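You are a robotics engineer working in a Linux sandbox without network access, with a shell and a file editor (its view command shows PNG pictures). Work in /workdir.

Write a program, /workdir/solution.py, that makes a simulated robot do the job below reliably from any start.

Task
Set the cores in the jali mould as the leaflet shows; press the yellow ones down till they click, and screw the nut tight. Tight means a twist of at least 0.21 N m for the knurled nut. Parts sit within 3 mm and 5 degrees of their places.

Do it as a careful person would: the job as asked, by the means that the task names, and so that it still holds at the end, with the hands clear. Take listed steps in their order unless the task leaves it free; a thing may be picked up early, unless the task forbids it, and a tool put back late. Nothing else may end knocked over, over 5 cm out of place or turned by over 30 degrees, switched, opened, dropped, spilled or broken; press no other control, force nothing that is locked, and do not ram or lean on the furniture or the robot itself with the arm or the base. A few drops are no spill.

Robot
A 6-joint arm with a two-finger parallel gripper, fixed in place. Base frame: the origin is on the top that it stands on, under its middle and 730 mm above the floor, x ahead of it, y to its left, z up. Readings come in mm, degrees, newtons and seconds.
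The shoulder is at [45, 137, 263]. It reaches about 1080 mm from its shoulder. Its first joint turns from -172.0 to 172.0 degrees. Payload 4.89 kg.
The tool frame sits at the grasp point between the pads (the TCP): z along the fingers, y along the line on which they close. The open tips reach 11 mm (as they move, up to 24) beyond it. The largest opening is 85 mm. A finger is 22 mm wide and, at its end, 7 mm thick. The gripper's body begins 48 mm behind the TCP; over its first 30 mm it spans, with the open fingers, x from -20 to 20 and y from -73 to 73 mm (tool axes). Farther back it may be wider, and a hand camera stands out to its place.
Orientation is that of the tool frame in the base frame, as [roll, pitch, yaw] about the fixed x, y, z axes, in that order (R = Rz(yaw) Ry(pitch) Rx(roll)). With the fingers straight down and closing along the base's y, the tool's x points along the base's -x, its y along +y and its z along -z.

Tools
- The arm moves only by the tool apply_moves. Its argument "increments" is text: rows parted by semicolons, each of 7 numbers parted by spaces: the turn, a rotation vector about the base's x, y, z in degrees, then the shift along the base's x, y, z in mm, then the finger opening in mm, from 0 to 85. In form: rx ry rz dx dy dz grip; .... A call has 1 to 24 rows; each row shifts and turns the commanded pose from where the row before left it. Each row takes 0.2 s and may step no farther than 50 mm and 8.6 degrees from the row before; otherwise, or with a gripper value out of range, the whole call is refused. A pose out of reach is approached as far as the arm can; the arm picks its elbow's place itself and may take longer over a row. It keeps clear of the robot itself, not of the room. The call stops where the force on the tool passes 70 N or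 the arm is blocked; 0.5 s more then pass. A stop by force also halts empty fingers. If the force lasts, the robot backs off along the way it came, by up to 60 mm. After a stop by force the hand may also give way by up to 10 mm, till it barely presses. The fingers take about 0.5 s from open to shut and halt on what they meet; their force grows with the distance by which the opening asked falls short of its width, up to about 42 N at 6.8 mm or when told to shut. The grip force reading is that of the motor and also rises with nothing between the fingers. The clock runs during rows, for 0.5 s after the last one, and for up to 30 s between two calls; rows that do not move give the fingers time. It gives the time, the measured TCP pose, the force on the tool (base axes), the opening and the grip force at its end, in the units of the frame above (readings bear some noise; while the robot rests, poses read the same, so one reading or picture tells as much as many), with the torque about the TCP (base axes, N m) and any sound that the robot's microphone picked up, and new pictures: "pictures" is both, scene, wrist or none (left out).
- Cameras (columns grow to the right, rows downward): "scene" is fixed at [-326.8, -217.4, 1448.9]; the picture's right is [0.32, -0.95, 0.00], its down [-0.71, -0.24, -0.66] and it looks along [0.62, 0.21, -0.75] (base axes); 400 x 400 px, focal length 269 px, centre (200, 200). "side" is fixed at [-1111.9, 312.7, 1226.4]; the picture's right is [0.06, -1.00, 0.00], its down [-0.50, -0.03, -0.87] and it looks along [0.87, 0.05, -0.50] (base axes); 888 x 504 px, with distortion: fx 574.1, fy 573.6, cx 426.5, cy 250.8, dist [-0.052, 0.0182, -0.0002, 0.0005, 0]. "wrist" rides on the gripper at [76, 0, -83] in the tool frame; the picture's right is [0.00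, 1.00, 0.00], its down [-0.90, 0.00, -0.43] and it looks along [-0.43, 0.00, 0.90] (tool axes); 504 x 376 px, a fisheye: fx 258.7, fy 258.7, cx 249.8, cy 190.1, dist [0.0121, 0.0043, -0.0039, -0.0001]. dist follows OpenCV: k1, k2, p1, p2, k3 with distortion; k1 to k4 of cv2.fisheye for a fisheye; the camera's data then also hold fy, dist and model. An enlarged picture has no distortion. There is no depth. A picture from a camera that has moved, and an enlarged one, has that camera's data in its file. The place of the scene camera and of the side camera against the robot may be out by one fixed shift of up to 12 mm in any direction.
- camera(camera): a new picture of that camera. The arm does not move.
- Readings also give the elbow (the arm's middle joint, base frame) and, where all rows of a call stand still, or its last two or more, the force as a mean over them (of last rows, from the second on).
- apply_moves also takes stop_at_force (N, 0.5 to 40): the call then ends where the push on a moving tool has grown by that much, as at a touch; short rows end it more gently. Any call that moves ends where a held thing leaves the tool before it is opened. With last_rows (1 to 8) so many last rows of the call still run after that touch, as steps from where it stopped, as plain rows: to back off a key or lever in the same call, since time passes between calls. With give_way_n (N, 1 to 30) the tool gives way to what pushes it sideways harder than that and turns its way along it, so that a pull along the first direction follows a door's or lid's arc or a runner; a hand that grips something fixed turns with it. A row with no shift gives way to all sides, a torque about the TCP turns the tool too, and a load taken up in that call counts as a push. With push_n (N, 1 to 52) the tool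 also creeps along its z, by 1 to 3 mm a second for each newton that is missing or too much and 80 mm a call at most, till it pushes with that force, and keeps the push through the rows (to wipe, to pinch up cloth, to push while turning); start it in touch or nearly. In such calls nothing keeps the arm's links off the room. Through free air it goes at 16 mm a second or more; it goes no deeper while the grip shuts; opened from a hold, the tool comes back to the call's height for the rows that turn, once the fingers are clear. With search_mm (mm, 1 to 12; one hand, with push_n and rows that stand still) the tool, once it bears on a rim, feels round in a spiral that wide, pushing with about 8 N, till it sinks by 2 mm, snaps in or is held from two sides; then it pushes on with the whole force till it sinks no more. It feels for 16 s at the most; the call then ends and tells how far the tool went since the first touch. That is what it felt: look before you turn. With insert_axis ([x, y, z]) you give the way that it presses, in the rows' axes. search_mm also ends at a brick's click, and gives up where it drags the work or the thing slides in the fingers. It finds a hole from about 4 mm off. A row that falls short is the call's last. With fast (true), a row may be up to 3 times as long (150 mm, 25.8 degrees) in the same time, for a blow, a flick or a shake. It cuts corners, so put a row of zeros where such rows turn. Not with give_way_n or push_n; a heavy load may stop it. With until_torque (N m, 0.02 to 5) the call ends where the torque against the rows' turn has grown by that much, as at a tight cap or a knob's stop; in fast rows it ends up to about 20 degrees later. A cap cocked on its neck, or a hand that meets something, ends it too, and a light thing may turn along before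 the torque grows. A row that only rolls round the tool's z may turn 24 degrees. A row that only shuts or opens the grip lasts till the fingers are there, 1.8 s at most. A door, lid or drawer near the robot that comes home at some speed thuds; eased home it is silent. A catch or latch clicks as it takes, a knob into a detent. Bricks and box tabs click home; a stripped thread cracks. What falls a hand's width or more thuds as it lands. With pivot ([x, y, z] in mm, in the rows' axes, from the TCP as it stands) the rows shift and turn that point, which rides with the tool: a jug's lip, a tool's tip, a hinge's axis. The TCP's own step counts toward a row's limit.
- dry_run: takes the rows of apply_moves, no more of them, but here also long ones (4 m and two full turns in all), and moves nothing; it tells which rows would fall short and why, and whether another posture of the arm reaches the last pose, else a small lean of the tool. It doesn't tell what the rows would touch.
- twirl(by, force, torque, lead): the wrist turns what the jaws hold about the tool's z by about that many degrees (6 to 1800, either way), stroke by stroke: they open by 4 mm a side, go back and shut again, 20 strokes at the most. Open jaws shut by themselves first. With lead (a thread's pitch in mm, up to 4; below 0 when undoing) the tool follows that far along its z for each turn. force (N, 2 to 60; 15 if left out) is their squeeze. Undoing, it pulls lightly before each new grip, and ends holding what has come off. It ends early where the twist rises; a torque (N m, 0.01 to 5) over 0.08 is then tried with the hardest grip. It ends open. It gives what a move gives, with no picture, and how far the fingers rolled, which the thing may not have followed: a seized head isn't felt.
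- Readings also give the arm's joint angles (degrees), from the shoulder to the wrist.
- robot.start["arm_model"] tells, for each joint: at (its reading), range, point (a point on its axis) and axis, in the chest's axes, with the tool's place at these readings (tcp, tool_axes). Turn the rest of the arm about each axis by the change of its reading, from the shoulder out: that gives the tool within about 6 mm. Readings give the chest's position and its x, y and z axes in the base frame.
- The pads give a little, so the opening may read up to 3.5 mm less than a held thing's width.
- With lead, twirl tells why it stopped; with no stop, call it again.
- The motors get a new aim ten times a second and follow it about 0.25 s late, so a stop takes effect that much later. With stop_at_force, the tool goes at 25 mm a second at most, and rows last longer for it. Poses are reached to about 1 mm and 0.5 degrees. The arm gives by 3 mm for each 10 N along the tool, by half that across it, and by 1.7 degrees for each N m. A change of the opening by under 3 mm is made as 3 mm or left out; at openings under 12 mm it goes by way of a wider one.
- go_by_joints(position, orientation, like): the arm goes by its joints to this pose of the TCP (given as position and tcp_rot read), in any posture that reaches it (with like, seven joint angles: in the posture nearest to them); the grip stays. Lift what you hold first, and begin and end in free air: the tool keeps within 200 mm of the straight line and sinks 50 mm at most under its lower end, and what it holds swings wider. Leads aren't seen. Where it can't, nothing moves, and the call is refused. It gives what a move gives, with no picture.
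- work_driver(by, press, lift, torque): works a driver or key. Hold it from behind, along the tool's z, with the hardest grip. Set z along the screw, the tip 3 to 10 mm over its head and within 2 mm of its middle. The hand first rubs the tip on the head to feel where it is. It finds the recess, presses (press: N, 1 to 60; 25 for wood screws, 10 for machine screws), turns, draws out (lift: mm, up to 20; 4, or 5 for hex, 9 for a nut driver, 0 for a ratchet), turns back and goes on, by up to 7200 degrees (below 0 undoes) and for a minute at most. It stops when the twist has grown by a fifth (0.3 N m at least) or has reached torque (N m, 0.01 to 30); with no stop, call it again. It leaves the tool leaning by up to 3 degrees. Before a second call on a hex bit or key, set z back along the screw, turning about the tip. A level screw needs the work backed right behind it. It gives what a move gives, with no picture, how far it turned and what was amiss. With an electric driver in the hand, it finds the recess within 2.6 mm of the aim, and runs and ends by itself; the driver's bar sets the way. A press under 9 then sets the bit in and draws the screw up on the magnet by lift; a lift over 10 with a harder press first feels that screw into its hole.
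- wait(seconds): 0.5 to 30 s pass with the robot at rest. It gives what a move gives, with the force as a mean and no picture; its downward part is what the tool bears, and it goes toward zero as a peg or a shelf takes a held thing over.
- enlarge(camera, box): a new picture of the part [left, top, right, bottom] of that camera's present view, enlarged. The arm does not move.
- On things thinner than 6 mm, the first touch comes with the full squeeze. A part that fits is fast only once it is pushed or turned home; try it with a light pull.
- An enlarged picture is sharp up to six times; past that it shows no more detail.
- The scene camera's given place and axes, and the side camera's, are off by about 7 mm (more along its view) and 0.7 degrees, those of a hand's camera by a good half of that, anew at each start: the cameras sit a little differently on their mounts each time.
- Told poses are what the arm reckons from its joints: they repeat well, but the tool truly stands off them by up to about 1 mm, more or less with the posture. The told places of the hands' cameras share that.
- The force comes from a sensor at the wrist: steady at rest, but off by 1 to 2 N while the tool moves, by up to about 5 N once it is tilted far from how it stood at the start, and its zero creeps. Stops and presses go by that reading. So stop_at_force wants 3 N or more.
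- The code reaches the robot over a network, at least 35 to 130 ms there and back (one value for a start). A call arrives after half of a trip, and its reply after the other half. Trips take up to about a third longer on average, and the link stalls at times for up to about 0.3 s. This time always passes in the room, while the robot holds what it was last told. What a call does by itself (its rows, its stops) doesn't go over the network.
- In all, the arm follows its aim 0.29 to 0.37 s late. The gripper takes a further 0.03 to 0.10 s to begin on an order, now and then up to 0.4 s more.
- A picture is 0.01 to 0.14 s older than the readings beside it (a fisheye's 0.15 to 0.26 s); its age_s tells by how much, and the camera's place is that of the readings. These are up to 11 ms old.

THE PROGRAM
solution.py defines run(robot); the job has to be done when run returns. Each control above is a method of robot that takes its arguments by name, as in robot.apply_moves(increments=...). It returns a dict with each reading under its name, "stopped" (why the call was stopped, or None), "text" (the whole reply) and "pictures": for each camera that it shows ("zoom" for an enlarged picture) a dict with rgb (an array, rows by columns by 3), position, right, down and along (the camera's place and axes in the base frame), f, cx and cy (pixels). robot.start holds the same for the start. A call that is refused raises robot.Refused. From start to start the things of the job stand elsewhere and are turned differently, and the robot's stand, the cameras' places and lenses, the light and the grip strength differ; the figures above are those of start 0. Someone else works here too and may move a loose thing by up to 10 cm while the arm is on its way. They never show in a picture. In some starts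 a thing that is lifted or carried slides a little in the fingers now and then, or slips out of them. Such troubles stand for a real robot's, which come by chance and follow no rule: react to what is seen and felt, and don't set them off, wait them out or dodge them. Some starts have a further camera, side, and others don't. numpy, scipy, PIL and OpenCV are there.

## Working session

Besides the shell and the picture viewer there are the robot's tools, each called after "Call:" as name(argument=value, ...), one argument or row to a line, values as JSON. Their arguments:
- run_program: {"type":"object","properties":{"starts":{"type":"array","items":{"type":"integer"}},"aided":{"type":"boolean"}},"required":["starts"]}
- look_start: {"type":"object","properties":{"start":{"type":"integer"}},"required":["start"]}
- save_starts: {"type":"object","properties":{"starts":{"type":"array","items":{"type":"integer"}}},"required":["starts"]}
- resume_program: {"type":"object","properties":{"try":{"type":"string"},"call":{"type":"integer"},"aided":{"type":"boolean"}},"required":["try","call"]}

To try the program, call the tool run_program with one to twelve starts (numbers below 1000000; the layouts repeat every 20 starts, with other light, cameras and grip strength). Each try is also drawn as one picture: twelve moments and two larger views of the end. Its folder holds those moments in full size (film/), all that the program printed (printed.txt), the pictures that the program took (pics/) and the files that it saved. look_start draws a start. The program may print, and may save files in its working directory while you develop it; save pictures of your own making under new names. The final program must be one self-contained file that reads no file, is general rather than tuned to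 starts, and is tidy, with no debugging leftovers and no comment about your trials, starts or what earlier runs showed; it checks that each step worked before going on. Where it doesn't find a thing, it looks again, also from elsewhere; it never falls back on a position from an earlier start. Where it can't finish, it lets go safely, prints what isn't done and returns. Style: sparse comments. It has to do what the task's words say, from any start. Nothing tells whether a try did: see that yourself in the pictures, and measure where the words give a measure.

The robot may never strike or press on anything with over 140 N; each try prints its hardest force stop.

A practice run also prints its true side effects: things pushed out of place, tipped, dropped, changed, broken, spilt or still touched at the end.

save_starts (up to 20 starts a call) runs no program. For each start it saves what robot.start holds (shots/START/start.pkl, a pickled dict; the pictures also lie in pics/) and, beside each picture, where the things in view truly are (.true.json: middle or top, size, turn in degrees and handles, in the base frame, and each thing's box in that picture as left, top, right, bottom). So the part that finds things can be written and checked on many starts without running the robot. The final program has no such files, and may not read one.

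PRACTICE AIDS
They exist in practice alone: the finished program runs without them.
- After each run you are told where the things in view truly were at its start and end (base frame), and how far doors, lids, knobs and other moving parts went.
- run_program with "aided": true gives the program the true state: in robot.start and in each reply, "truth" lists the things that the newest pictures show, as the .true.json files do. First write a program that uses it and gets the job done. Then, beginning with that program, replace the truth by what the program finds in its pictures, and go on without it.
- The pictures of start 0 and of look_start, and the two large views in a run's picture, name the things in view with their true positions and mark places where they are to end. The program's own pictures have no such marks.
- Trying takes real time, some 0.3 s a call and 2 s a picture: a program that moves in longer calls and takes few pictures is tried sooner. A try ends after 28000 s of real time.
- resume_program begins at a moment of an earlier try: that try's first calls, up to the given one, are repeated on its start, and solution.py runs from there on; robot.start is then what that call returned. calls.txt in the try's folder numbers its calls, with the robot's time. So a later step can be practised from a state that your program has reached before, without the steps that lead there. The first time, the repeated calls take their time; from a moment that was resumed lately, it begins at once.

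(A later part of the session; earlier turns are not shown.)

```bash
cd /workdir/dev && ls && cat build.sh && wc -l p*.py && cat p1_geom.py p2_models.py
```

```text
build.sh
cal.pkl
case_021_start31.pkl
case_021_start35.pkl
d_drop.py
d_log.py
data.py
dbg.py
drops.pkl
e2.py
e3.py
e4.py
e5.py
e6.py
e7.py
e8.py
ed.py
expbase.py
gen.py
lay0.pkl
lay1.pkl
lay10.pkl
lay11.pkl
lay12.pkl
lay13.pkl
lay14.pkl
lay15.pkl
lay16.pkl
lay17.pkl
lay18.pkl
lay19.pkl
lay2.pkl
lay3.pkl
lay4.pkl
lay5.pkl
lay6.pkl
lay7.pkl
lay8.pkl
lay9.pkl
leaf.pkl
old
p1_geom.py
p2_models.py
p3_vision.py
p4_arm.py
p5_find.py
p6_scene.py
p7_plan.py
p8_job.py
rv.py
t1.py
t10.py
t11.py
t12.py
t13.py
t14.py
t15.py
t16.py
t17.py
t18.py
t19.py
t2.py
t20.py
t21.py
t22.py
t23.py
t24.py
t25.py
t26.py
t27.py
t28.py
t29.py
t3.py
t30.py
t31.py
t4.py
t5.py
t6.py
t7.py
t8.py
t9.py
t_col.py
truth.py
cd /workdir/dev; cat p1_geom.py p2_models.py p3_vision.py p4_arm.py p5_find.py p6_scene.py p7_plan.py p8_job.py $1 > ../solution.py; python -m py_compile ../solution.py && wc -l ../solution.py
  183 p1_geom.py
  230 p2_models.py
  190 p3_vision.py
  176 p4_arm.py
  190 p5_find.py
  131 p6_scene.py
  333 p7_plan.py
  582 p8_job.py
 2015 total
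"""Sets the cores in the jali mould, guided by the wrist camera. Units: mm, degrees, newtons."""
import itertools
from contextlib import contextmanager, suppress
from dataclasses import dataclass, replace
from functools import lru_cache, partial

import cv2
import numpy as np
from scipy import ndimage
from scipy.optimize import least_squares
from scipy.spatial import ConvexHull
from scipy.spatial.transform import Rotation

EX, EY, EZ = np.eye(3)
NEIGHBOURS = np.array(list(itertools.product((0, -1, 1), repeat=3)))


# ---------------------------------------------------------------- poses

def pose(R=np.eye(3), p=(0, 0, 0)):
    T = np.eye(4)
    T[:3, :3], T[:3, 3] = R, p
    return T


def turn(vector):
    return cv2.Rodrigues(np.radians(np.array(vector, float)))[0]


def turn_of(R):
    return Rotation.from_matrix(R[:3, :3]).as_rotvec(degrees=True)


def shift(p):
    return pose(p=p)


def raised(T, height):
    return shift(EZ * height) @ T


def flat(x, y, yaw, z=0.0):
    return pose(turn(EZ * yaw), (x, y, z))


def inv(T):
    return pose(T[:3, :3].T, -T[:3, :3].T @ T[:3, 3])


def apply(T, P):
    return np.asarray(P) @ T[:3, :3].T + T[:3, 3]


def dot(a, b):
    return (a * b).sum(-1)


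def norm(v):
    return np.linalg.norm(v, axis=-1)


def unit(v):
    v = np.asarray(v, float)
    return v / np.maximum(norm(v), 1e-9)[..., None]


def heading(v):
    return np.degrees(np.arctan2(v[1], v[0]))


def bearing(angle):
    return np.array([np.cos(np.radians(angle)), np.sin(np.radians(angle)), 0.0])


def angle_between(a, b):
    return np.degrees(np.arccos(np.clip(dot(unit(a), unit(b)), -1, 1)))


def wrap(angle, period=360.0):
    return (angle + period / 2) % period - period / 2


def aligning(a, b):
    """The least turn that takes direction a to direction b."""
    axis = np.cross(a, b)
    if norm(axis) < 1e-9:
        axis = np.cross(a, [0.36, 0.48, 0.8])
    return turn(unit(axis) * angle_between(a, b))


def nudged(T, x, about):
    """T shifted by x[:3] and turned by x[3:] about its own point `about`, in the outer axes."""
    R = turn(x[3:]) @ T[:3, :3]
    return pose(R, apply(T, about) + x[:3] - R @ about)


def blend(A, B, s):
    R = turn(turn_of(B[:3, :3] @ A[:3, :3].T) * s) @ A[:3, :3]
    return pose(R, A[:3, 3] * (1 - s) + B[:3, 3] * s)


def apart(A, B):
    return norm(A[:3, 3] - B[:3, 3]), norm(turn_of(A[:3, :3] @ B[:3, :3].T))


def within(A, B, distance, angle):
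    return bool(np.all(np.less(apart(A, B), (distance, angle))))


def downward(yaw, lean=0.0, toward=0.0):
    """Tool axes with the camera opposite `yaw` and the fingers leaning toward a heading."""
    return turn(np.cross(-EZ, bearing(toward)) * lean) @ turn(EZ * yaw) @ np.diag([-1.0, 1, -1])


# ---------------------------------------------------------------- shapes

def ring(radius, count=40):
    a = np.arange(count) * 2 * np.pi / count
    return radius * np.c_[np.cos(a), np.sin(a)]


def along_outline(points, step):
    """Middles, directions and lengths of short pieces of a closed outline."""
    return along_edges(points, np.roll(points, -1, 0), step)[:3]


def along_edges(a, b, step):
    length = norm(b - a)
    count = np.maximum(1, np.round(length / step)).astype(int)
    edge = np.repeat(np.arange(len(a)), count)
    s = np.concatenate([(np.arange(n) + 0.5) / n for n in count])[:, None]
    return a[edge] + (b - a)[edge] * s, unit(b - a)[edge], (length / count)[edge], edge


class Convex:
    def __init__(self, corners):
        self.corners = np.array(corners, float)
        planes = ConvexHull(self.corners).equations
        planes = planes[np.unique(planes.round(4) + 0.0, axis=0, return_index=True)[1]]
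        self.normals, self.offsets = planes[:, :3], planes[:, 3]
        self.middle = (self.corners.min(0) + self.corners.max(0)) / 2
        self.radius = norm(self.corners - self.middle).max()
        self.bounds = np.r_[self.normals, unit(NEIGHBOURS[1:])].T
        self.extents = (self.corners @ self.bounds).max(0)

    def distance(self, P):
        return (P @ self.bounds - self.extents).max(-1)

    def hides(self, P, eye, grown=0.0):
        """Which of the points it covers as seen from the eye."""
        start = P @ self.normals.T + self.offsets - grown
        slope = (eye - P) @ self.normals.T
        slope[np.abs(slope) < 1e-9] = 1e-9
        t = -start / slope
        enter = np.where(slope < 0, t, 0).max(1)
        leave = np.where(slope > 0, t, 1).min(1)
        return (leave - enter) * norm(eye - P) > 0.3


def distance_to(solids, P):
    return np.min([np.full(len(P), np.inf), *(s.distance(apply(inv(T), P)) for T, s in solids)], 0)


def box(x, y, z):
    return Convex(list(itertools.product(x, y, z)))


class Prism(Convex):
    """An anticlockwise outline stacked at (height, scale) levels, with its edges sampled."""

    def __init__(self, outline, levels):
        rings = np.array([np.c_[outline * s, np.full(len(outline), z)] for z, s in levels])
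        super().__init__(rings.reshape(-1, 3))
        ahead = np.roll(rings, -1, 1)
        sides = unit(np.cross((ahead - rings)[:-1], rings[1:] - rings[:-1]))
        cap = np.tile(EZ, (1, len(outline), 1))
        a, b, left, right = (np.concatenate(pair).reshape(-1, 3) for pair in (
            (rings, rings[:-1]), (ahead, rings[1:]),
            (np.concatenate([-cap, sides]), np.roll(sides, 1, 1)),
            (np.concatenate([sides, cap]), sides)))
        self.points, self.tangents, self.lengths, edge = along_edges(a, b, 2.0)
        self.left, self.right = left[edge], right[edge]
        self.sharp = (self.left * self.right).sum(1) < 0.3


# ---------------------------------------------------------------- the things of the job

FLOOR, PIN_TOP, WALL_TOP, STUD_TOP = 4.0, 24.0, 44.0, 74.0
WALL_IN, WALL_OUT, FLANGE = 125.0, 128.0, 140.0
BODY, KNOB_TOP = 40.0, 58.0
SQUARE = np.array([[1, 1, 0], [-1, 1, 0], [-1, -1, 0], [1, -1, 0]])


def petal_outline():
    x = np.linspace(50, -50, 25)
    y = 21 - 19.75 * (x / 50) ** 2
    return np.r_[np.c_[x, y], np.c_[-x, -y]]


def fan_outline():
    a = np.linspace(0, np.pi, 25)
    return np.c_[40 * np.cos(a), 28 * np.sin(a) - 12]


def knob(radius):
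    return Prism(ring(radius, 24), [(BODY, 1), (KNOB_TOP - 1.5, 1), (KNOB_TOP - 0.4, 0.93), (KNOB_TOP, 0.8)])


@dataclass(eq=False)
class Kind:
    """A sort of part. Its frame sits in the middle of its base, z toward the knob."""
    name: str
    tint: tuple
    solids: list
    holes: list
    period: float
    seats: list
    topples: list

    def __post_init__(self):
        self.corners = np.vstack([s.corners for s in self.solids])
        self.rests = [pose(R, -EZ * (self.corners @ R[2]).min()) for R in (turn(EX * a) for a in [0, *self.topples])]
        self.height = self.corners[:, 2].max()
        self.middle = np.array([0, 0, 0.4 * self.height if self.height > BODY else self.height / 2])
        self.radius = norm(self.corners - self.middle).max()
        grid = np.mgrid[-48:49:6, -18:19:6, 3:58:5].reshape(3, -1).T
        self.inner = grid[np.min([s.distance(grid) for s in self.solids], 0) < -0.9]
        self.skin = np.vstack([s.points[::3] for s in self.solids])

    def resting_poses(self):
        return [flat(0, 0, yaw) @ rest for rest in self.rests
                for yaw in np.arange(0, (self.period or 1) if abs(rest[2, 2]) > 0.9 else 360, 10)]

    def orientations(self):
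        k = np.arange(200) + 0.5
        axes = [bearing(137.5 * n) * np.sqrt(1 - z * z) + EZ * z for n, z in zip(k, 1 - k / 100)]
        return np.array([aligning(EZ, a) @ turn(EZ * spin) for a in axes for spin in range(0, self.period or 1, 15)])

    def edges(self, eye):
        """Edge points seen from the eye: place, direction, outward side, length, sort."""
        out = []
        for s in self.solids:
            ray = unit(eye - s.points)
            left, right = (ray * s.left).sum(1), (ray * s.right).sum(1)
            rim = left * right < 0
            keep = rim | (s.sharp & (left > 0.1) & (right > 0.1))
            for other in self.solids:
                if other is not s:
                    keep[keep] = ~other.hides(s.points[keep], eye, -0.05)
                    rim[keep] &= ~other.hides(s.points[keep], s.points[keep] - 300 * ray[keep])
                    rim[keep] &= other.distance(s.points[keep]) > 0.1
            out.append((s.points[keep], s.tangents[keep], (s.left + s.right)[keep], s.lengths[keep],
                        np.where(rim[keep], OUTLINE, CREASE)))
        for x, z, radius, facing in self.holes:
            if facing * unit(eye - [x, 0, z])[2] > 0.25:
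                P, tangents, lengths = along_outline(np.c_[ring(radius, 20) + [x, 0], np.full(20, z)], 2.0)
                keep = ~np.any([s.hides(P, eye, -0.05) for s in self.solids], 0)
                out.append((P[keep], tangents[keep], (P - [x, 0, z])[keep], 1.5 * lengths[keep],
                            np.full(keep.sum(), DARK_INSIDE)))
        return [np.concatenate(column) for column in zip(*out)]


OUTLINE, CREASE, DARK_INSIDE, LIGHT_INSIDE = range(4)


def seats_around(radius, first, turned):
    return [flat(0, 0, first + 90 * k) @ flat(radius, 0, turned, FLOOR) for k in range(4)]


def through(xs, top, radius):
    return [(x, z, radius, facing) for x in xs for z, facing in ((0.0, -1), (top, 1))]


UPRIGHT = [(0, 1), (BODY, 1)]
CENTRE = Kind('centre core', (-0.32, -0.13),
              [Prism(ring(24), UPRIGHT), Prism(ring(13), [(BODY, 1), (52, 1)])],
              through([0], 52, 4.6), 0, [flat(0, 0, 0, FLOOR)], [90, 180])
NUT = Kind('knurled nut', (0.20, -0.72), [Prism(ring(15, 24)[1::2], [(5, 1), (16, 1)]), Prism(ring(9, 24), [(0, 1), (5, 1)])],
           through([0], 16, 4.3), 30, [flat(0, 0, 0, FLOOR + 52)], [90, 180])
ROUND = Kind('yellow core', (0.13, -0.58), [Prism(ring(12, 32), [(0, 1), (BODY - 0.6, 1), (BODY, 0.95)]), knob(7)],
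             [(0, 0.0, 3.5, -1)], 0, seats_around(53, 0, 0), [90])
PETAL = Kind('petal core', (0.66, 0.05), [Prism(petal_outline(), UPRIGHT), knob(7)],
             through([-24, 24], BODY, 3.6), 180, seats_around(90, 45, 0), [90])
FAN = Kind('fan core', (-0.30, 0.43), [Prism(fan_outline(), UPRIGHT), knob(7)],
           through([-19.2, 19.2], BODY, 3.6), 360, seats_around(95, 0, 90), [90, -90])
LEAFLET_ORDER = (CENTRE, NUT, ROUND, PETAL, FAN)
LOOK_ALIKES = ([PETAL], [FAN], [CENTRE], [ROUND, NUT])


@dataclass(eq=False)
class Part:
    """A part as seen. One that is `astray` may lie any way; the others rest flat on the table."""
    kind: Kind
    pose: np.ndarray
    astray: bool = False
    quality: float = 0.0
    blur: float = np.inf

    @property
    def middle(self):
        return apply(self.pose, self.kind.middle)

    @property
    def corners(self):
        return apply(self.pose, self.kind.corners)

    @property
    def solids(self):
        return [(self.pose, s) for s in self.kind.solids]

    def spin_toward(self, T):
        """Picks, of the poses in which it looks the same, the one nearest to T."""
        spin = heading((inv(self.pose) @ T)[:3, 0])
        self.pose = self.pose @ flat(0, 0, spin - wrap(spin, self.kind.period or 0.01))

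    def overlaps(self, solids):
        return distance_to(solids, apply(self.pose, self.kind.inner)).min() < -2.5


class MouldShape:
    """The mould's frame lies on the table under the stud."""
    middle = np.zeros(3)
    tint = None

    def __init__(self):
        wall = box((WALL_IN, WALL_OUT), (-WALL_OUT, WALL_OUT), (0, WALL_TOP)).corners
        self.walls = [Convex(apply(flat(0, 0, 90 * k), wall)) for k in range(4)]
        self.plate = box((-FLANGE, FLANGE), (-FLANGE, FLANGE), (0, FLOOR))
        self.stud = Prism(ring(4, 8), [(0, 1), (STUD_TOP, 1)])
        self.pins = [Prism(ring(3, 6) + apply(seat, [x, 0, 0])[:2], [(0, 1), (PIN_TOP, 1)])
                     for kind in (ROUND, PETAL, FAN) for seat in kind.seats for x in {h[0] for h in kind.holes}]
        self.marks = {(kind, k): apply(kind.seats[k], np.c_[outline, np.full(len(outline), 0.3)])
                      for kind, outline in ((PETAL, petal_outline()), (FAN, fan_outline())) for k in range(4)}
        self.mark_edges = [np.concatenate(c) for c in zip(*(along_outline(m, 4.0) for m in self.marks.values()))]
        self.rim_edges = along_outline(SQUARE * WALL_OUT + EZ * WALL_TOP, 6.0)

    def edges(self, eye):
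        P, tangents, lengths = self.mark_edges
        keep = ~np.any([s.hides(P, eye, 0.5) for s in self.walls + [self.stud]], 0)
        out = [(P[keep], tangents[keep], np.cross(tangents, EZ)[keep], lengths[keep],
                np.full(keep.sum(), LIGHT_INSIDE))]
        P, tangents, lengths = self.rim_edges
        outward = np.cross(tangents, EZ)
        keep = (unit(P - eye) * outward).sum(1) > 0.3
        out.append((P[keep], tangents[keep], outward[keep], 0.3 * lengths[keep], np.full(keep.sum(), DARK_INSIDE)))
        return [np.concatenate(column) for column in zip(*out)]


class LeafletShape:
    """The leaflet's frame lies under the middle of its front edge, y toward its back."""
    middle = np.array([0, 74, 130.0])
    tint = None

    def __init__(self):
        sheet = np.array([[-210, 0, 5], [210, 0, 5], [210, 148.5, 262], [-210, 148.5, 262]])
        self.stand = Convex([*sheet, *itertools.product((-210, 210), (0, 194), (0,))])
        self.room_wall = box((-1500, 1500), (200, 400), (0, 1500))
        self.outline = along_outline(sheet, 6.0)

    def edges(self, eye):
        P, tangents, lengths = self.outline
        return P, tangents, P - self.middle, lengths, np.full(len(P), LIGHT_INSIDE)


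MOULD, LEAFLET = MouldShape(), LeafletShape()
ROBOT_STAND = [box((-150, 153), (-217, 150), (69, 102)), Prism(ring(103, 16), [(0, 1), (70, 1)]),
               box((-140, -50), (-210, -120), (0, 1500)),
               Prism(ring(62, 16) + [60, 0], [(0, 1), (340, 1)])]


# ---------------------------------------------------------------- the hand

CAMERA_HOUSING = np.array([81, 0, -100, 1])


def tip_reach(width):
    """How far the fingertips reach beyond the TCP at an opening."""
    return 24.5 - 57.15 * (1 - np.sqrt(1 - (width / 114.3 - 0.096) ** 2))


def finger_joints(width):
    """(y, z) of a finger's inner and outer knuckle and of the roots of their links."""
    half, tip = width / 2, tip_reach(width)
    s = width / 85
    return np.array([[half + 7.5, tip - 45], [half + 24.5, tip - 51], [13, -79], [54 + 8 * s ** 0.6, -64 - 24 * s]])


def hand_solids(width):
    """What hides things from the wrist camera, in the tool frame."""
    half, tip = width / 2, tip_reach(width)
    inner, outer, inner_root, outer_root = finger_joints(width)
    square = np.array(list(itertools.product((-6.5, 6.5), repeat=2)))
    out = [box((-20, 20), (-24, 24), (-90, -49))]
    for side in (1, -1):
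        out.append(box((-11, 11), (side * half, side * (half + 7)), (tip - 38, tip)))
        out.append(box((-7.5, 7.5), (side * (half + 7), side * (half + 13.5)), (tip - 40, tip - 6)))
        for a, b, wide in ((inner, outer, 14), (inner, inner_root, 19), (outer, outer_root, 13)):
            out.append(Convex([(x, side * y, z) for x in (-wide, wide) for y, z in np.r_[a + square, b + square]]))
    return out


@lru_cache(None)
def hand_spheres(opening):
    """Balls (x, y, z, radius) that enclose the hand; the larger ones include a margin."""
    half, tip = opening / 2, tip_reach(opening)
    inner, outer, inner_root, outer_root = finger_joints(opening)
    finger = [(x, half + 3.5, tip - z, 3.5) for x in (-7.5, 0, 7.5) for z in (3.5, 9, 16, 24, 33)]
    finger += [(x, half + 7, tip - z, 7) for x in (-3, 3) for z in (13, 23, 33)]
    finger += [(x, *(a + (b - a) * s), 11) for x in (-10, 10) for s in np.linspace(0, 1, 4)
               for a, b in ((inner, inner_root), (outer, outer_root))]
    finger += [(0, 6, -70, 24), (0, 24, -88, 28), (-38, 10, -102, 27)]
    body = [(0, 0, -125, 44), (0, 0, -160, 44), (50, 0, -115, 24), (*CAMERA_HOUSING[:3], 30)]
    return np.r_[finger, np.array(finger) * [1, -1, 1, 1], body]
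```

```bash
cd /workdir/dev && cat p3_vision.py p4_arm.py
```

```text
# ---------------------------------------------------------------- pictures

GAMMA = 2.2


def chroma(rgb):
    logs = np.log(np.asarray(rgb, np.float32) + 8)
    return logs[..., [0, 2]] - logs[..., [1, 1]]


def sample(image, uv):
    uv = np.asarray(uv, np.float32)
    return cv2.remap(image, uv[..., 0], uv[..., 1], cv2.INTER_LINEAR, borderMode=cv2.BORDER_REPLICATE)


class View:
    """A picture with its camera's pose and the pose and opening of the hand that took it."""

    def __init__(self, picture, tool, mount, width, table_tint):
        self.rgb = np.asarray(picture['rgb'], np.float32)
        self.grey, self.light = self.rgb.mean(2), (self.rgb / 255) ** GAMMA
        self.glare = (self.rgb[..., :2].min(2) > 245) & (self.rgb[..., 2] < 225)
        self.size = np.array(self.grey.shape[::-1])
        self.f = np.array([picture['f'], picture.get('fy', picture['f'])])
        self.centre = np.array([picture['cx'], picture['cy']]) - 0.5
        self.fisheye = picture['dist'] if picture.get('model') == 'fisheye' else None
        self.tool, self.camera = tool, tool @ mount
        self.hand = [(tool, s) for s in hand_solids(width)]
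        self.table_tint = table_tint
        self._tinted = {}

    @property
    def eye(self):
        return self.camera[:3, 3]

    def _bent(self, angle):
        return angle * np.polyval([*self.fisheye[::-1], 1], angle ** 2)

    def project(self, P, camera=None):
        v = apply(inv(self.camera if camera is None else camera), P)
        if self.fisheye is None:
            return v[..., :2] / np.maximum(v[..., 2:], 1e-3) * self.f + self.centre
        angle = np.minimum(np.arctan2(norm(v[..., :2]), v[..., 2]), 1.5)
        return unit(v[..., :2]) * self._bent(angle)[..., None] * self.f + self.centre

    def ray(self, uv):
        xy = (np.asarray(uv, float) - self.centre) / self.f
        if self.fisheye is None:
            return self.camera[:3, :3] @ unit([*xy, 1])
        angle = np.interp(norm(xy), self._bent(np.linspace(0, 1.5, 150)), np.linspace(0, 1.5, 150))
        return self.camera[:3, :3] @ [*(unit(xy) * np.sin(angle)), np.cos(angle)]

    def inside(self, uv, border=3):
        ok = ((uv >= border) & (uv < self.size - border - 1)).all(-1)
        return ok if self.fisheye is None else ok & (norm((uv - self.centre) / self.f) < 1.02)

    def pixel(self, P):
        """The size of a pixel at a point."""
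        return norm(P - self.eye) / self.f[0]

    def hidden(self, P, solids=(), grown=1.0):
        out = np.zeros(len(P), bool)
        if len(P) == 0:
            return out
        rays = unit(P - self.eye)
        for T, s in [*self.hand, *solids]:
            to = apply(T, s.middle) - self.eye
            near = ~out & (norm(np.cross(rays, to)) < s.radius + 3 * grown)
            if near.any():
                back = inv(T)
                out[near] = s.hides(apply(back, P[near]), apply(back, self.eye), grown)
        return out

    def shows(self, P, solids=()):
        return self.inside(self.project(P)) & ~self.hidden(P, solids)

    def tinted(self, tint):
        """For each pixel, from 0 to 1, how much it has the tint."""
        if tint not in self._tinted:
            c = chroma(cv2.GaussianBlur(self.rgb, (0, 0), 0.6)) - self.table_tint
            way = np.array(tint) / np.dot(tint, tint)
            along, across = c @ way, np.abs(c @ [way[1], -way[0]])
            level = along - 1.5 * np.maximum(across - 0.12 - 0.15 * along, 0)
            self._tinted[tint] = np.clip((level - 0.15) / 0.7, 0, 1).astype(np.float32)
        return self._tinted[tint]


# ---------------------------------------------------------------- fitting outlines

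@dataclass
class Match:
    """Edge points of a model and the picture's edges nearest to them."""
    view: View
    points: np.ndarray
    normals: np.ndarray
    targets: np.ndarray
    weights: np.ndarray
    lengths: np.ndarray
    pixel: float
    tolerances: np.ndarray

    def misses(self, T, camera=None):
        uv = self.view.project(apply(T, self.points), camera)
        return ((uv - self.targets) * self.normals).sum(1) * self.pixel


def match_edges(view, shape, T, reach, covers=()):
    P, tangents, outward, lengths, sorts = shape.edges(apply(inv(T), view.eye))
    uv = view.project(apply(T, P))
    step = (view.project(apply(T, P + 0.1 * tangents)) - uv) * 10
    along = unit(step)
    normals = np.c_[along[:, 1], -along[:, 0]]
    normals *= np.where(((view.project(apply(T, P + 0.1 * outward)) - uv) * normals).sum(1) < 0, -1, 1)[:, None]
    pixel = view.pixel(apply(T, shape.middle))
    keep = view.inside(uv) & ((sorts != CREASE) | (reach < 1.2))
    keep[keep] = ~view.hidden(apply(T, P[keep]), covers, 0.7 + 0.5 * pixel)
    if not keep.any():
        return None
    lengths = (lengths * np.minimum(norm(step) * pixel, 1))[keep]
    P, uv, along, normals, sorts = P[keep], uv[keep], along[keep], normals[keep], sorts[keep, None]

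    span = max(reach / pixel, 2.5)
    spacing = max(0.5, span / 24)
    lag = max(1, int(round(1.5 / spacing)))
    count = int(np.ceil(span / spacing)) + 2 * lag + 1
    offsets = np.arange(-count, count + 1) * spacing
    line = uv[:, None] + normals[:, None] * offsets[:, None]

    def slope(image):
        values = sum(sample(image, line + along[:, None] * s) for s in (-1.5, 0, 1.5)) / 3
        return values[:, 2 * lag:] - values[:, :-2 * lag], values[:, 2 * lag:] + values[:, :-2 * lag]

    change, level = slope(view.rgb)
    level = level.mean(2) + 30
    brighter, contrast = 2 * change.mean(2) / level, 2 * norm(change) / np.sqrt(3) / level
    strength = np.where(sorts == DARK_INSIDE, brighter, np.where(sorts == LIGHT_INSIDE, -brighter, 0.0)) / 0.35
    if shape.tint:
        fading = -slope(view.tinted(shape.tint))[0]
        strength = np.where(sorts == OUTLINE, 1.5 * fading + contrast * np.where(fading > -0.02, 2.5, 0), strength)
        strength = np.where(sorts == CREASE, np.abs(brighter) / 0.2, strength)
    offsets = offsets[lag:-lag]
    peaks = (strength >= np.roll(strength, 1, 1)) & (strength > np.roll(strength, -1, 1))
    favour = np.clip(strength, 0, 1.5) * np.exp(-0.7 * (offsets / span) ** 2) * peaks * (np.abs(offsets) < span)
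    rows, best = np.arange(len(P)), favour.argmax(1)
    weights = np.clip((strength[rows, best] - 0.15) / 0.5, 0, 1) * (favour.max(1) > 0) * lengths

    # Blur spreads light evenly, so an edge is placed on linear values. In wide views shading blurs into it.
    steep = norm(slope(view.light)[0])
    steepest = 1 + (steep * (np.abs(offsets - offsets[best, None]) < (lag + 0.5) * spacing))[:, 1:-1].argmax(1)
    before, top, after = (steep[rows, steepest + k] for k in (-1, 0, 1))
    found = offsets[steepest] + spacing * np.clip((after - before) / np.maximum(4 * top - 2 * (before + after), 1e-9), -1, 1)
    doubt = (offsets[best] - found) / 2 * bool(shape.tint and view.fisheye is not None)
    return Match(view, P, normals, uv + normals * (found + doubt)[:, None], weights,
                 lengths * np.where(sorts[:, 0] == CREASE, 0.4, 1), pixel, 0.25 + pixel * (0.65 + np.abs(doubt)))


FREE = np.eye(6)
RESTING = FREE[[0, 1, 5]]


def fit_pose(views, shape, T, reach, freedom=FREE, covers=()):
    """Refines a pose along the rows of `freedom` (shift, turn).

    Returns it, the share of the model's edges that were found, and the length of those in view.
    """
    finest = max(0.5, min(v.pixel(apply(T, shape.middle)) for v in views))
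    reaches = [r for r in (reach, reach, reach * 0.7, reach * 0.5, reach * 0.3, reach * 0.2) if r > finest] + [finest] * 3
    for r in reaches:
        matches = [m for m in (match_edges(v, shape, T, r, covers) for v in views) if m]
        if not matches:
            return T, 0.0, 0.0
        weights = np.concatenate([m.weights / max(m.pixel, 0.2) ** 2 for m in matches])
        scale = np.concatenate([np.full(len(m.points), max(0.3 * r, 0.6 * m.pixel)) for m in matches])

        def misses(x):
            moved = nudged(T, x @ freedom, shape.middle)
            return np.concatenate([m.misses(moved) for m in matches])

        x, each = np.zeros(len(freedom)), np.eye(len(freedom))
        start = misses(x)
        J = np.column_stack([(misses(e * 0.01) - start) / 0.01 for e in each])
        for _ in range(6):
            w = weights / (1 + ((start + J @ x) / scale) ** 2) ** 1.5
            x = -np.linalg.solve(J.T * w @ J + 0.15 * each, J.T * w @ start)
        T = nudged(T, x @ freedom, shape.middle)
    seen = sum(m.lengths.sum() for m in matches)
    hit = sum(np.minimum(2 * m.weights, m.lengths)[np.abs(m.misses(T)) < m.tolerances].sum() for m in matches)
    return T, hit / max(seen, 1e-6), seen / len(views)


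# ---------------------------------------------------------------- the arm

SHOULDER = np.array([60.0, 0, 263])
UPPER_ARM, FOREARM, SIDESTEP, WRIST, HAND = 425.0, 392.0, 134.0, 100.0, 242.0
JOINT_LOW = np.array([-165, -60, 12, -55, 14, -168])
JOINT_HIGH = np.array([165, 100, 154, 262, 166, 168])


def arm_axes(q1):
    c, s = np.cos(q1), np.sin(q1)
    return np.stack([c, s, 0 * c], -1), np.stack([-s, c, 0 * c], -1)


def joints_at(T):
    """Joint angles for tool poses, elbow up; NaN where there are none."""
    x, z = T[..., :3, 0], T[..., :3, 2]
    P = T[..., :3, 3] - HAND * z - SHOULDER
    with np.errstate(invalid='ignore', divide='ignore'):
        q1 = np.arctan2(P[..., 1], P[..., 0]) - np.arcsin(SIDESTEP / norm(P[..., :2]))
        out, side = arm_axes(q1)
        link = unit(np.cross(z, side))
        a, b = dot(P - WRIST * link, out), (P - WRIST * link)[..., 2]
        q3 = np.arccos((a * a + b * b - UPPER_ARM ** 2 - FOREARM ** 2) / (2 * UPPER_ARM * FOREARM))
        q2 = np.arctan2(a, b) - np.arctan2(FOREARM * np.sin(q3), UPPER_ARM + FOREARM * np.cos(q3))
        q4 = q2 + q3 - np.arctan2(-link[..., 2], dot(link, out))
        q6 = np.arctan2(dot(np.cross(x, link), z), -dot(link, x))
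        return np.degrees(np.stack([q1, q2, q3, q4, np.arccos(dot(z, side)), q6], -1))


def arm_at(q):
    """Tool poses for joint angles, and the ends of the arm's links."""
    q1, q2, q3, q4, q5, q6 = np.moveaxis(np.radians(q), -1, 0)[..., None]
    out, side = arm_axes(q1[..., 0])
    elbow = SHOULDER + UPPER_ARM * (np.sin(q2) * out + np.cos(q2) * EZ)
    wrist = elbow + FOREARM * (np.sin(q2 + q3) * out + np.cos(q2 + q3) * EZ)
    link = np.cos(q2 + q3 - q4) * out - np.sin(q2 + q3 - q4) * EZ
    z = np.cos(q5) * side - np.sin(q5) * np.cross(link, side)
    x = -np.cos(q6) * link - np.sin(q6) * np.cross(z, link)
    knee = wrist + SIDESTEP * side
    root = knee + WRIST * link
    T = np.zeros(x.shape[:-1] + (4, 4))
    T[..., :3, :], T[..., 3, 3] = np.stack([x, np.cross(z, x), z, root + HAND * z], -1), 1
    links = [(SHOULDER + 138 * side, elbow + 138 * side, 62, 8), (elbow + 138 * side, elbow, 64, 3),
             (elbow, wrist, 46, 10), (wrist + 35 * unit(wrist - elbow), wrist - 20 * side, 58, 2),
             (wrist, knee, 52, 4), (knee - 25 * link, root, 52, 4), (root - 20 * z, root + 60 * z, 48, 3)]
    return T, links


def joint_room(q):
    """Degrees to the nearest joint limit; negative where out of reach."""
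    return np.nan_to_num(np.minimum(q - JOINT_LOW, JOINT_HIGH - q).min(-1), nan=-99)


TOUCH = 'as much as was asked'


class Trouble(Exception):
    """A step did not work out."""


class Arm:
    """Sends rows and keeps track of the commanded pose."""

    def __init__(self, robot):
        self.robot, self.clicked = robot, False
        self.read(robot.start)
        self.aim, self.opening = self.tool, 85.0

    def read(self, reply):
        self.reply = reply
        self.tool = pose(Rotation.from_euler('xyz', reply['tcp_rot'], degrees=True).as_matrix(), reply['position'])
        self.force = np.array(reply.get('mean force') or reply['wrist_force'], float)
        self.width = reply['grip_width']
        self.clicked |= any(sound in str(reply.get('heard')) for sound in ('click', 'snap'))

    def steps(self, poses, step, pitch):
        """Rows through the poses, each with the commanded pose that it leaves."""
        out, now = [], self.aim
        for A, B in zip([self.aim, *poses], poses):
            distance, angle = apart(A, B)
            count = int(np.ceil(max(distance / step, angle / pitch, 1e-3)))
            for k in range(1, count + 1):
                T = blend(A, B, k / count)
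                row = np.r_[turn_of(T[:3, :3] @ now[:3, :3].T).round(2), (T[:3, 3] - now[:3, 3]).round(1)]
                now = pose(turn(row[:3]) @ now[:3, :3], now[:3, 3] + row[3:])
                out.append((row, now))
        return out

    def text(self, rows):
        return '; '.join(' '.join('%.2f' % v for v in (*row, self.opening)) for row, _ in rows)

    def move(self, poses, step=45.0, pitch=8.0, settle=0, **options):
        """Goes through the poses. Returns why it stopped short, or None."""
        rows = self.steps(list(poses), step, pitch)
        rows += [(np.zeros(6), rows[-1][1] if rows else self.aim)] * settle
        for k in range(0, len(rows), 24):
            start, end = self.aim, rows[k:k + 24][-1][1]
            self.read(self.robot.apply_moves(increments=self.text(rows[k:k + 24]), **options))
            stopped = self.reply['stopped']
            if stopped and TOUCH in stopped:
                way = unit(end[:3, 3] - start[:3, 3])
                self.aim = shift(way * (way @ (self.tool[:3, 3] - start[:3, 3]))) @ start
            else:
                self.aim = self.tool if stopped else end
            if stopped:
                return stopped
        return None

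    def feel(self, force, radius):
        """Pushes straight down and feels round for a hole."""
        self.read(self.robot.apply_moves(increments=self.text([(np.zeros(6), None)] * 3), push_n=force,
                                         search_mm=radius, insert_axis=[0, 0, -1]))
        self.aim = self.tool

    def twirl(self, by, **options):
        """Turns what is between the fingers, stroke by stroke. Returns whether it got stiff."""
        self.read(self.robot.twirl(by=by, force=15, **options))
        self.aim = self.tool
        note('twirl', self.tool[:3, 3], self.reply['stopped'], self.reply.get('fingers rolled'), self.width)
        return bool(self.reply['stopped'])

    def set_opening(self, opening, settle=1):
        self.opening = float(np.clip(opening, 0, 85))
        self.move([], settle=settle)


class Eye:
    """The wrist camera. Its mount is refined once the mould has been seen from several sides."""

    def __init__(self, arm):
        self.arm, self.lens = arm, arm.robot.start['pictures']['wrist']
        self.told_mount = inv(arm.tool) @ self.told(self.lens)
        self.mount, self.table_tint = self.told_mount, np.zeros(2)

    @staticmethod
    def told(picture):
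        axes = Rotation.from_matrix(np.c_[picture['right'], picture['down'], picture['along']])
        return pose(axes.as_matrix(), picture['position'])

    def view(self, picture):
        tool = pose(self.told(picture)[:3, :3] @ self.told_mount[:3, :3].T, self.arm.tool[:3, 3])
        return View(picture, tool, self.mount, self.arm.width, self.table_tint)

    def wide(self):
        return self.view(self.arm.robot.camera(camera='wrist')['pictures']['wrist'])

    def zoom(self, points, border=6.0):
        lens = View(self.lens, self.arm.tool, self.mount, self.arm.width, self.table_tint)
        uv = lens.project(points)
        middle = np.clip((uv.min(0) + uv.max(0)) / 2, 30, lens.size - 30)
        half = max(30, np.ptp(uv, axis=0).max() / 2 + border / lens.pixel(points.mean(0)))
        part = np.r_[np.maximum(middle - half, 0), np.minimum(middle + half, lens.size)]
        return self.view(self.arm.robot.enlarge(camera='wrist', box=[int(v) for v in part])['pictures']['zoom'])

    def facing(self, target, distance, R, squint=-0.3):
        """The tool pose with these axes from which the camera sees the target clear of the fingers."""
        return pose(R, target - R @ (unit([squint, 0, 1]) * distance + self.mount[:3, 3]))

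    def calibrate(self, views, mould, others=()):
        """Fits mount and mould pose together to views from different sides."""
        for reach in (4, 2, 1):
            matches = [match_edges(v, MOULD, fit_pose([v], MOULD, mould, reach)[0], 0.5) for v in views]
            mount = self.mount

            def misses(x):
                T, X = nudged(mould, x[6:], MOULD.middle), mount @ pose(turn(x[3:6]), x[:3])
                edges = [m.misses(T, m.view.tool @ X) * np.sqrt(m.weights / 100) for m in matches]
                return np.concatenate([*edges, 0.04 * x[:3], 0.3 * x[3:6], [3 * T[2, 3]], 100 * T[:2, 2]])

            x = least_squares(misses, np.zeros(12), loss='soft_l1', f_scale=0.1).x
            mould, self.mount = nudged(mould, x[6:], MOULD.middle), mount @ pose(turn(x[3:6]), x[:3])
            for v in (*views, *others):
                v.camera = v.tool @ self.mount
        return mould
```

```bash
cd /workdir/dev && cat p5_find.py p6_scene.py
```

```text
# ---------------------------------------------------------------- finding things

class Chart:
    """A picture laid onto a level square above the table."""

    def __init__(self, view, middle, half, step, height):
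        self.view, self.step, self.height = view, step, height
        self.corner = np.asarray(middle[:2]) - half
        x, y = np.meshgrid(*(c + np.arange(0, 2 * half, step) for c in self.corner))
        self.points = np.stack([x, y, np.full(x.shape, float(height))], -1)
        self.uv = view.project(self.points)
        self.valid = view.inside(self.uv)

    def of(self, image):
        return sample(image, self.uv)

    def cells(self, P):
        """Where points appear on the chart."""
        eye = self.view.eye
        return (eye[:2] + (P - eye)[:, :2] * (eye[2] - self.height) / np.maximum(eye[2] - P[:, 2:], 5)
                - self.corner) / self.step

    def covered(self, solids):
        out = np.zeros(self.valid.shape, np.uint8)
        for T, s in solids:
            outline = cv2.convexHull(np.round(self.cells(apply(T, s.corners)) * 8).astype(np.int32))
            cv2.fillConvexPoly(out, outline, 1, shift=3)
        return out


def grown(mask, cells):
    size = 2 * int(round(cells)) + 1
    return cv2.dilate(mask.astype(np.uint8), cv2.getStructuringElement(cv2.MORPH_ELLIPSE, (size, size)))


def mould_guesses(view, yaws, taken):
    """Likely poses of the mould, best first; `taken` are the seats whose marks are covered."""
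    chart = Chart(view, view.eye, 810, 3.0, FLOOR)
    grey = np.log(chart.of(view.grey) + 10)
    grey[~chart.valid] = np.median(grey[chart.valid])
    guesses = []
    for yaw in yaws:
        pattern, weight = np.zeros((2, 141, 141), np.float32)

        def paint(image, outline, value):
            cells = apply(flat(0, 0, yaw), outline)[:, :2] / chart.step + 70
            cv2.fillConvexPoly(image, np.round(cells * 8).astype(np.int32), value, shift=3)

        paint(weight, SQUARE * (FLANGE + 9), 1)
        pattern += weight
        paint(pattern, SQUARE * FLANGE, 0)
        for seat, mark in MOULD.marks.items():
            paint(*((weight, mark, 0) if seat in taken else (pattern, mark, 1)))
        score = np.nan_to_num(cv2.matchTemplate(grey, pattern, cv2.TM_CCOEFF_NORMED, mask=weight), posinf=0, neginf=0)
        row, column = np.unravel_index(np.where(score < 1, score, 0).argmax(), score.shape)
        guesses.append((score[row, column], flat(*chart.points[row + 70, column + 70, :2], yaw)))
    return [T for _, T in sorted(guesses, key=lambda g: -g[0])]


def leaflet_guesses(views, mould):
    """Likely poses of the leaflet, from long edges on the table that are bright on their far side."""
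    x, y = np.meshgrid(np.arange(-480, 481, 10.0), np.arange(150, 520, 3.0))
    guesses = []
    for yaw in np.arange(0, 360, 2):
        P = apply(flat(*mould[:2, 3], yaw), np.stack([x, y, np.full(x.shape, 5.0)], -1))
        rise = np.zeros((len(x) - 2, x.shape[1]))
        for view in views:
            uv = view.project(P)
            grey = np.log(sample(view.grey, uv) + 10)
            rise += np.clip((grey[2:] - grey[:-2]) / 0.15, 0, 1) * view.inside(uv)[1:-1]
        score = cv2.blur(rise, (43, 1), borderType=cv2.BORDER_CONSTANT)
        row, column = np.unravel_index(score.argmax(), score.shape)
        guesses.append((score[row, column], flat(*P[row + 1, column, :2], yaw)))
    return [T for _, T in sorted(guesses, key=lambda g: -g[0])]


def table_tint(views, mould):
    around = np.vstack([np.c_[ring(r, 90) + mould[:2, 3], np.zeros(90)] for r in range(205, 300, 10)])
    return np.median(np.vstack([chroma(sample(v.rgb, v.project(around[v.shows(around)])[None]))[0] for v in views]), 0)


def stains(view, tint, solids):
    """Places on the table where the picture has a tint that the known solids do not explain."""
    chart = Chart(view, view.eye, 1.6 * view.eye[2], 3.0, 0)
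    mask = (chart.of(view.tinted(tint)) > 0.55) & chart.valid
    mask[mask] = ~view.hidden(chart.points[mask], solids, 3 + 1.3 * view.eye[2] / view.f[0])
    mask = cv2.morphologyEx(mask.astype(np.uint8), cv2.MORPH_OPEN, np.ones((3, 3), np.uint8))
    _, _, sizes, centres = cv2.connectedComponentsWithStats(mask)
    areas = sizes[:, cv2.CC_STAT_AREA] * chart.step ** 2
    return [np.r_[chart.corner + centres[k] * chart.step, 0] for k in np.argsort(-areas) if k and 200 < areas[k] < 30000]


def resting_guesses(view, kinds, spot, solids):
    """Parts resting near a stain, ranked by how well their silhouettes match the tint."""
    chart = Chart(view, spot, 170, 2.0, 0)
    colour = chart.of(view.tinted(kinds[0].tint))
    weight = chart.valid * np.where(view.hidden(chart.points.reshape(-1, 3), solids), 0.15, 1).reshape(colour.shape)
    filled, spilt = (np.float32(weight * v) for v in (2 * np.minimum(colour / 0.7, 1) - 1, colour))
    guesses = []
    for kind in kinds:
        for T in kind.resting_poses():
            middle = apply(T, kind.middle)
            scale = 1 - middle[2] / view.eye[2]
            T = shift([*(view.eye + (spot - view.eye) * scale - middle)[:2], 0]) @ T
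            shape = chart.covered(Part(kind, T).solids)
            left, top, width, height = cv2.boundingRect(grown(shape, 3))
            inside, rim = (np.float32(m[top:top + height, left:left + width]) for m in (shape, grown(shape, 3) - shape))
            score = cv2.matchTemplate(filled, inside, cv2.TM_CCORR) - cv2.matchTemplate(spilt, rim, cv2.TM_CCORR)
            rows, columns = np.indices(score.shape)
            score[np.hypot(rows - top, columns - left) > 25] = -np.inf
            row, column = np.unravel_index(score.argmax(), score.shape)
            moved = np.array([column - left, row - top, 0]) * chart.step * scale
            guesses.append((score[row, column] * (1.03 if T[2, 2] > 0.9 else 1), Part(kind, shift(moved) @ T)))
    guesses.sort(key=lambda g: -g[0])
    return distinct([part for score, part in guesses if score > 0.75 * guesses[0][0]], 5)


def distinct(parts, most):
    out = []
    for part in parts:
        if len(out) < most and not any(within(part.pose, other.pose, 15, 25) for other in out):
            out.append(part)
    return out


class Hull:
    """The room that things of a tint take up about a place, carved out by views from several sides."""
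    step = 3.0

    def __init__(self, views, tint, place, half, solids, alike):
        side = int(2 * half / self.step)
        self.corner = np.array([place[0] - half, place[1] - half, -self.step])
        grid = self.corner + self.step * np.moveaxis(np.indices((side, side, 48)), 0, -1)
        tinted = np.array([sample(v.tinted(tint), v.project(grid.reshape(side, -1, 3))) > 0.35 for v in views])
        keep = (tinted.sum(0) > 1).reshape(grid.shape[:3]) & (grid[..., 2] > -1)
        P, votes = grid[keep], []
        for view, has_tint in zip(views, tinted):
            explained = view.hidden(P + 300 * unit(P - view.eye), alike)
            vote = np.where(has_tint.reshape(keep.shape)[keep], np.where(explained, 0.5, 1), -1.5)
            votes.append(np.where(view.shows(P, solids), vote, 0.4))
        field = np.full(keep.shape, -1.0)
        field[keep] = np.where(distance_to(solids, P) < -1, -1, np.mean(votes, 0))
        self.field = ndimage.gaussian_filter(field, 0.6)
        self.cells = grid[field > 0.55]
        thickness = ndimage.uniform_filter(np.maximum(field - 0.45, 0), 5)
        self.core = grid[np.unravel_index(thickness.argmax(), thickness.shape)]

    def at(self, P):
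        index = np.clip(((P - self.corner) / self.step + 0.5).astype(int), 0, np.array(self.field.shape) - 1)
        return self.field[index[..., 0], index[..., 1], index[..., 2]]

    def guesses(self, kind):
        """Poses in which a part lies best inside it."""
        if len(self.cells) < 60:
            return []
        place, middle = self.core, kind.inner.mean(0)
        for _ in range(3):
            place = np.vstack([place, self.cells[norm(self.cells - place) < kind.radius]]).mean(0)
        samples = np.vstack([P[np.linspace(0, len(P) - 1, 60).astype(int)] for P in (kind.inner, kind.skin)])
        R = kind.orientations()
        points, places = (samples - middle) @ R.transpose(0, 2, 1), np.tile(place, (len(R), 1))
        for stride in (9, 6, 4, 3, 2):
            scores = np.array([self.at(points + (places + stride * d)[:, None]).mean(1) for d in NEIGHBOURS])
            best = np.argsort(-scores.max(0))[:500]
            R, points, places = R[best], points[best], (places + stride * NEIGHBOURS[scores.argmax(0)])[best]
        good = scores.max(0)[best] > max(0, scores.max() - 0.3)
        return distinct([Part(kind, pose(r, p - r @ middle), True) for r, p in zip(R[good], places[good])], 40 if kind is NUT else 12)


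def colouring(views, part, covers):
    """The share of a part that the best view shows, and the share of what shows that has its tint."""
    P = apply(part.pose, part.kind.inner)
    shown = [v.shows(P, covers) for v in views]
    tinted = [sample(np.maximum(v.tinted(part.kind.tint), v.glare), v.project(P)[None])[0] > 0.35 for v in views]
    return np.mean(shown, 1).max(), np.sum(np.logical_and(shown, tinted)) / max(np.sum(shown), 1)


def fit_part(views, part, reach, covers, freedom=None):
    if freedom is None:
        freedom = FREE if part.astray else RESTING
    if not part.kind.period:
        spin = np.r_[0, 0, 0, part.pose[:3, 2]]
        freedom = freedom - np.outer(freedom @ spin, spin)
    T, quality, _ = fit_pose(views, part.kind, part.pose, reach, freedom, covers)
    part = Part(part.kind, T, part.astray, blur=min(v.pixel(T[:3, 3]) for v in views))
    shown, tinted = colouring(views, part, covers)
    part.quality = quality * np.clip(4 * tinted - 1.9, 0, 1) * min(1, shown / 0.45)
    return part


class Scene:
    """What is known of the work place."""

    def __init__(self):
        self.mould = self.leaflet = self.lost_at = None
        self.loose, self.seated, self.table_points = [], {}, []

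    def seat(self, kind, k):
        return Part(kind, self.mould @ kind.seats[k], True)

    def set_mould(self, T):
        self.mould = T
        self.seated = {seat: self.seat(*seat) for seat in self.seated}

    def free_seats(self, kind):
        return [k for k in range(len(kind.seats)) if (kind, k) not in self.seated]

    def due(self):
        return next((kind for kind in LEAFLET_ORDER if self.free_seats(kind)), None)

    def parts(self):
        return [*self.loose, *self.seated.values()]

    def missing(self):
        return [kind for kind in LEAFLET_ORDER if sum(p.kind is kind for p in self.parts()) < len(kind.seats)]

    def in_mould(self, part):
        return np.abs(apply(inv(self.mould) @ part.pose, part.kind.skin)[:, :2]).max(1).min() < WALL_OUT - 1

    def fixtures(self):
        leaflet = [] if self.leaflet is None else [(self.leaflet, LEAFLET.stand)]
        return [(np.eye(4), s) for s in ROBOT_STAND] + leaflet

    def solids(self, *without):
        """What blocks the view."""
        mould = [] if self.mould is None else [(self.mould, s) for s in (*MOULD.walls, MOULD.stud)]
        return self.fixtures() + mould + [s for part in self.parts() if part not in without for s in part.solids]

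    def alike(self, kinds):
        """What may have the tint of these kinds."""
        return self.fixtures() + [s for part in self.parts() if part.kind in kinds for s in part.solids]

    def obstacles(self, *without):
        out = self.solids(*without)
        if self.mould is not None:
            out += [(self.mould, s) for s in (MOULD.plate, *MOULD.pins)]
        if self.leaflet is not None:
            out.append((self.leaflet, LEAFLET.room_wall))
        return out

    @contextmanager
    def without(self, part):
        loose, self.loose = self.loose, [p for p in self.loose if p is not part]
        try:
            yield
        finally:
            self.loose = loose

    def forget(self, part):
        self.loose.remove(part)
        self.lost_at = part.middle

    def in_reach(self, place):
        return norm(place - self.mould[:3, 3]) < 750 and norm(place - SHOULDER) < 1150

    def possible(self, part):
        firm = [*self.fixtures(), *((self.mould, s) for s in MOULD.walls)]
        firm += [s for p in self.seated.values() for s in p.solids]
        return (self.in_reach(part.middle) and part.corners[:, 2].min() > -3 and not part.overlaps(firm)
                and (part.astray or not self.in_mould(part)))

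    def notice(self, views, in_hand=()):
        """Brings the loose parts up to date with wide views. Returns where there are unexplained stains."""
        for part in list(self.loose):
            covers, blur = [*self.solids(part), *in_hand], min(v.pixel(part.middle) for v in views)
            shown, tinted = colouring(views, part, covers)
            if shown > 0.3 and tinted < 0.5 and any(norm(part.middle - v.eye) < 1.9 * v.eye[2] for v in views):
                self.forget(part)
            elif shown > 0.7 and blur < max(part.blur, 1.3) and not part.astray:
                again = fit_part(views, part, 4, covers)
                if again.quality < 0.6:
                    part.quality = again.quality
                elif blur < part.blur or apart(again.pose, part.pose)[0] > 3:
                    part.pose, part.quality, part.blur = again.pose, again.quality, blur
        unexplained = []
        for view, kinds in itertools.product(views, LOOK_ALIKES):
            tried = []
            while len(tried) < 10:
                spots = [p for p in stains(view, kinds[0].tint, [*self.alike(kinds), *in_hand])
                         if self.in_reach(p) and all(norm(p - q) > 12 for q in tried)]
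                if not spots:
                    break
                tried.append(spots[0])
                guesses = resting_guesses(view, kinds, spots[0], [*self.solids(), *in_hand])
                if not self.admit(views, guesses, 0.55, in_hand):
                    unexplained.append((kinds, spots[0] + (view.eye - spots[0]) * 30 / view.eye[2]))
        return unexplained

    def make_out(self, views, place, half, hints):
        """Finds the parts about a place, however they lie, in close views from several sides."""
        for part in [p for p in self.loose if norm((p.middle - place)[:2]) < half]:
            covers = self.solids(part)
            again = fit_part(views, part, 3, covers)
            if colouring(views, part, covers)[0] > 0.6 and (again.quality < 0.65 or apart(again.pose, part.pose)[0] > 2):
                self.forget(part)
                hints = [*hints, again]
        for kinds in LOOK_ALIKES:
            while sought := [k for k in kinds if k in self.missing() or any(p.kind is k for p in hints)]:
                hull = Hull(views, kinds[0].tint, place, half, self.solids(), self.alike(kinds))
                guesses = [replace(p, astray=True) for p in hints if p.kind in kinds]
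                hints = [p for p in hints if p.kind not in kinds]
                if not self.admit(views, guesses + [g for kind in sought for g in hull.guesses(kind)], 0.5):
                    break

    def admit(self, views, guesses, least, in_hand=()):
        """Fits the guesses and keeps the best, in place of any poorer parts where it lies."""
        found = []
        for guess in guesses:
            covers = [*self.solids(*(p for p in self.loose if guess.overlaps(p.solids))), *in_hand]
            found.append(fit_part(views, guess, 6 if guess.astray else min(6, 10 * views[0].pixel(guess.middle)), covers))
        found = [part for part in found if part.quality > least and self.possible(part)]
        if not found:
            return None
        best = max(found, key=lambda p: p.quality + 0.07 * p.blur * (p.pose[2, 2] > 0.9))
        rivals = [p for p in self.loose if best.overlaps(p.solids)]
        if any(p.quality >= best.quality for p in rivals):
            return None
        self.loose = [p for p in self.loose if p not in rivals] + [best]
        return best
```

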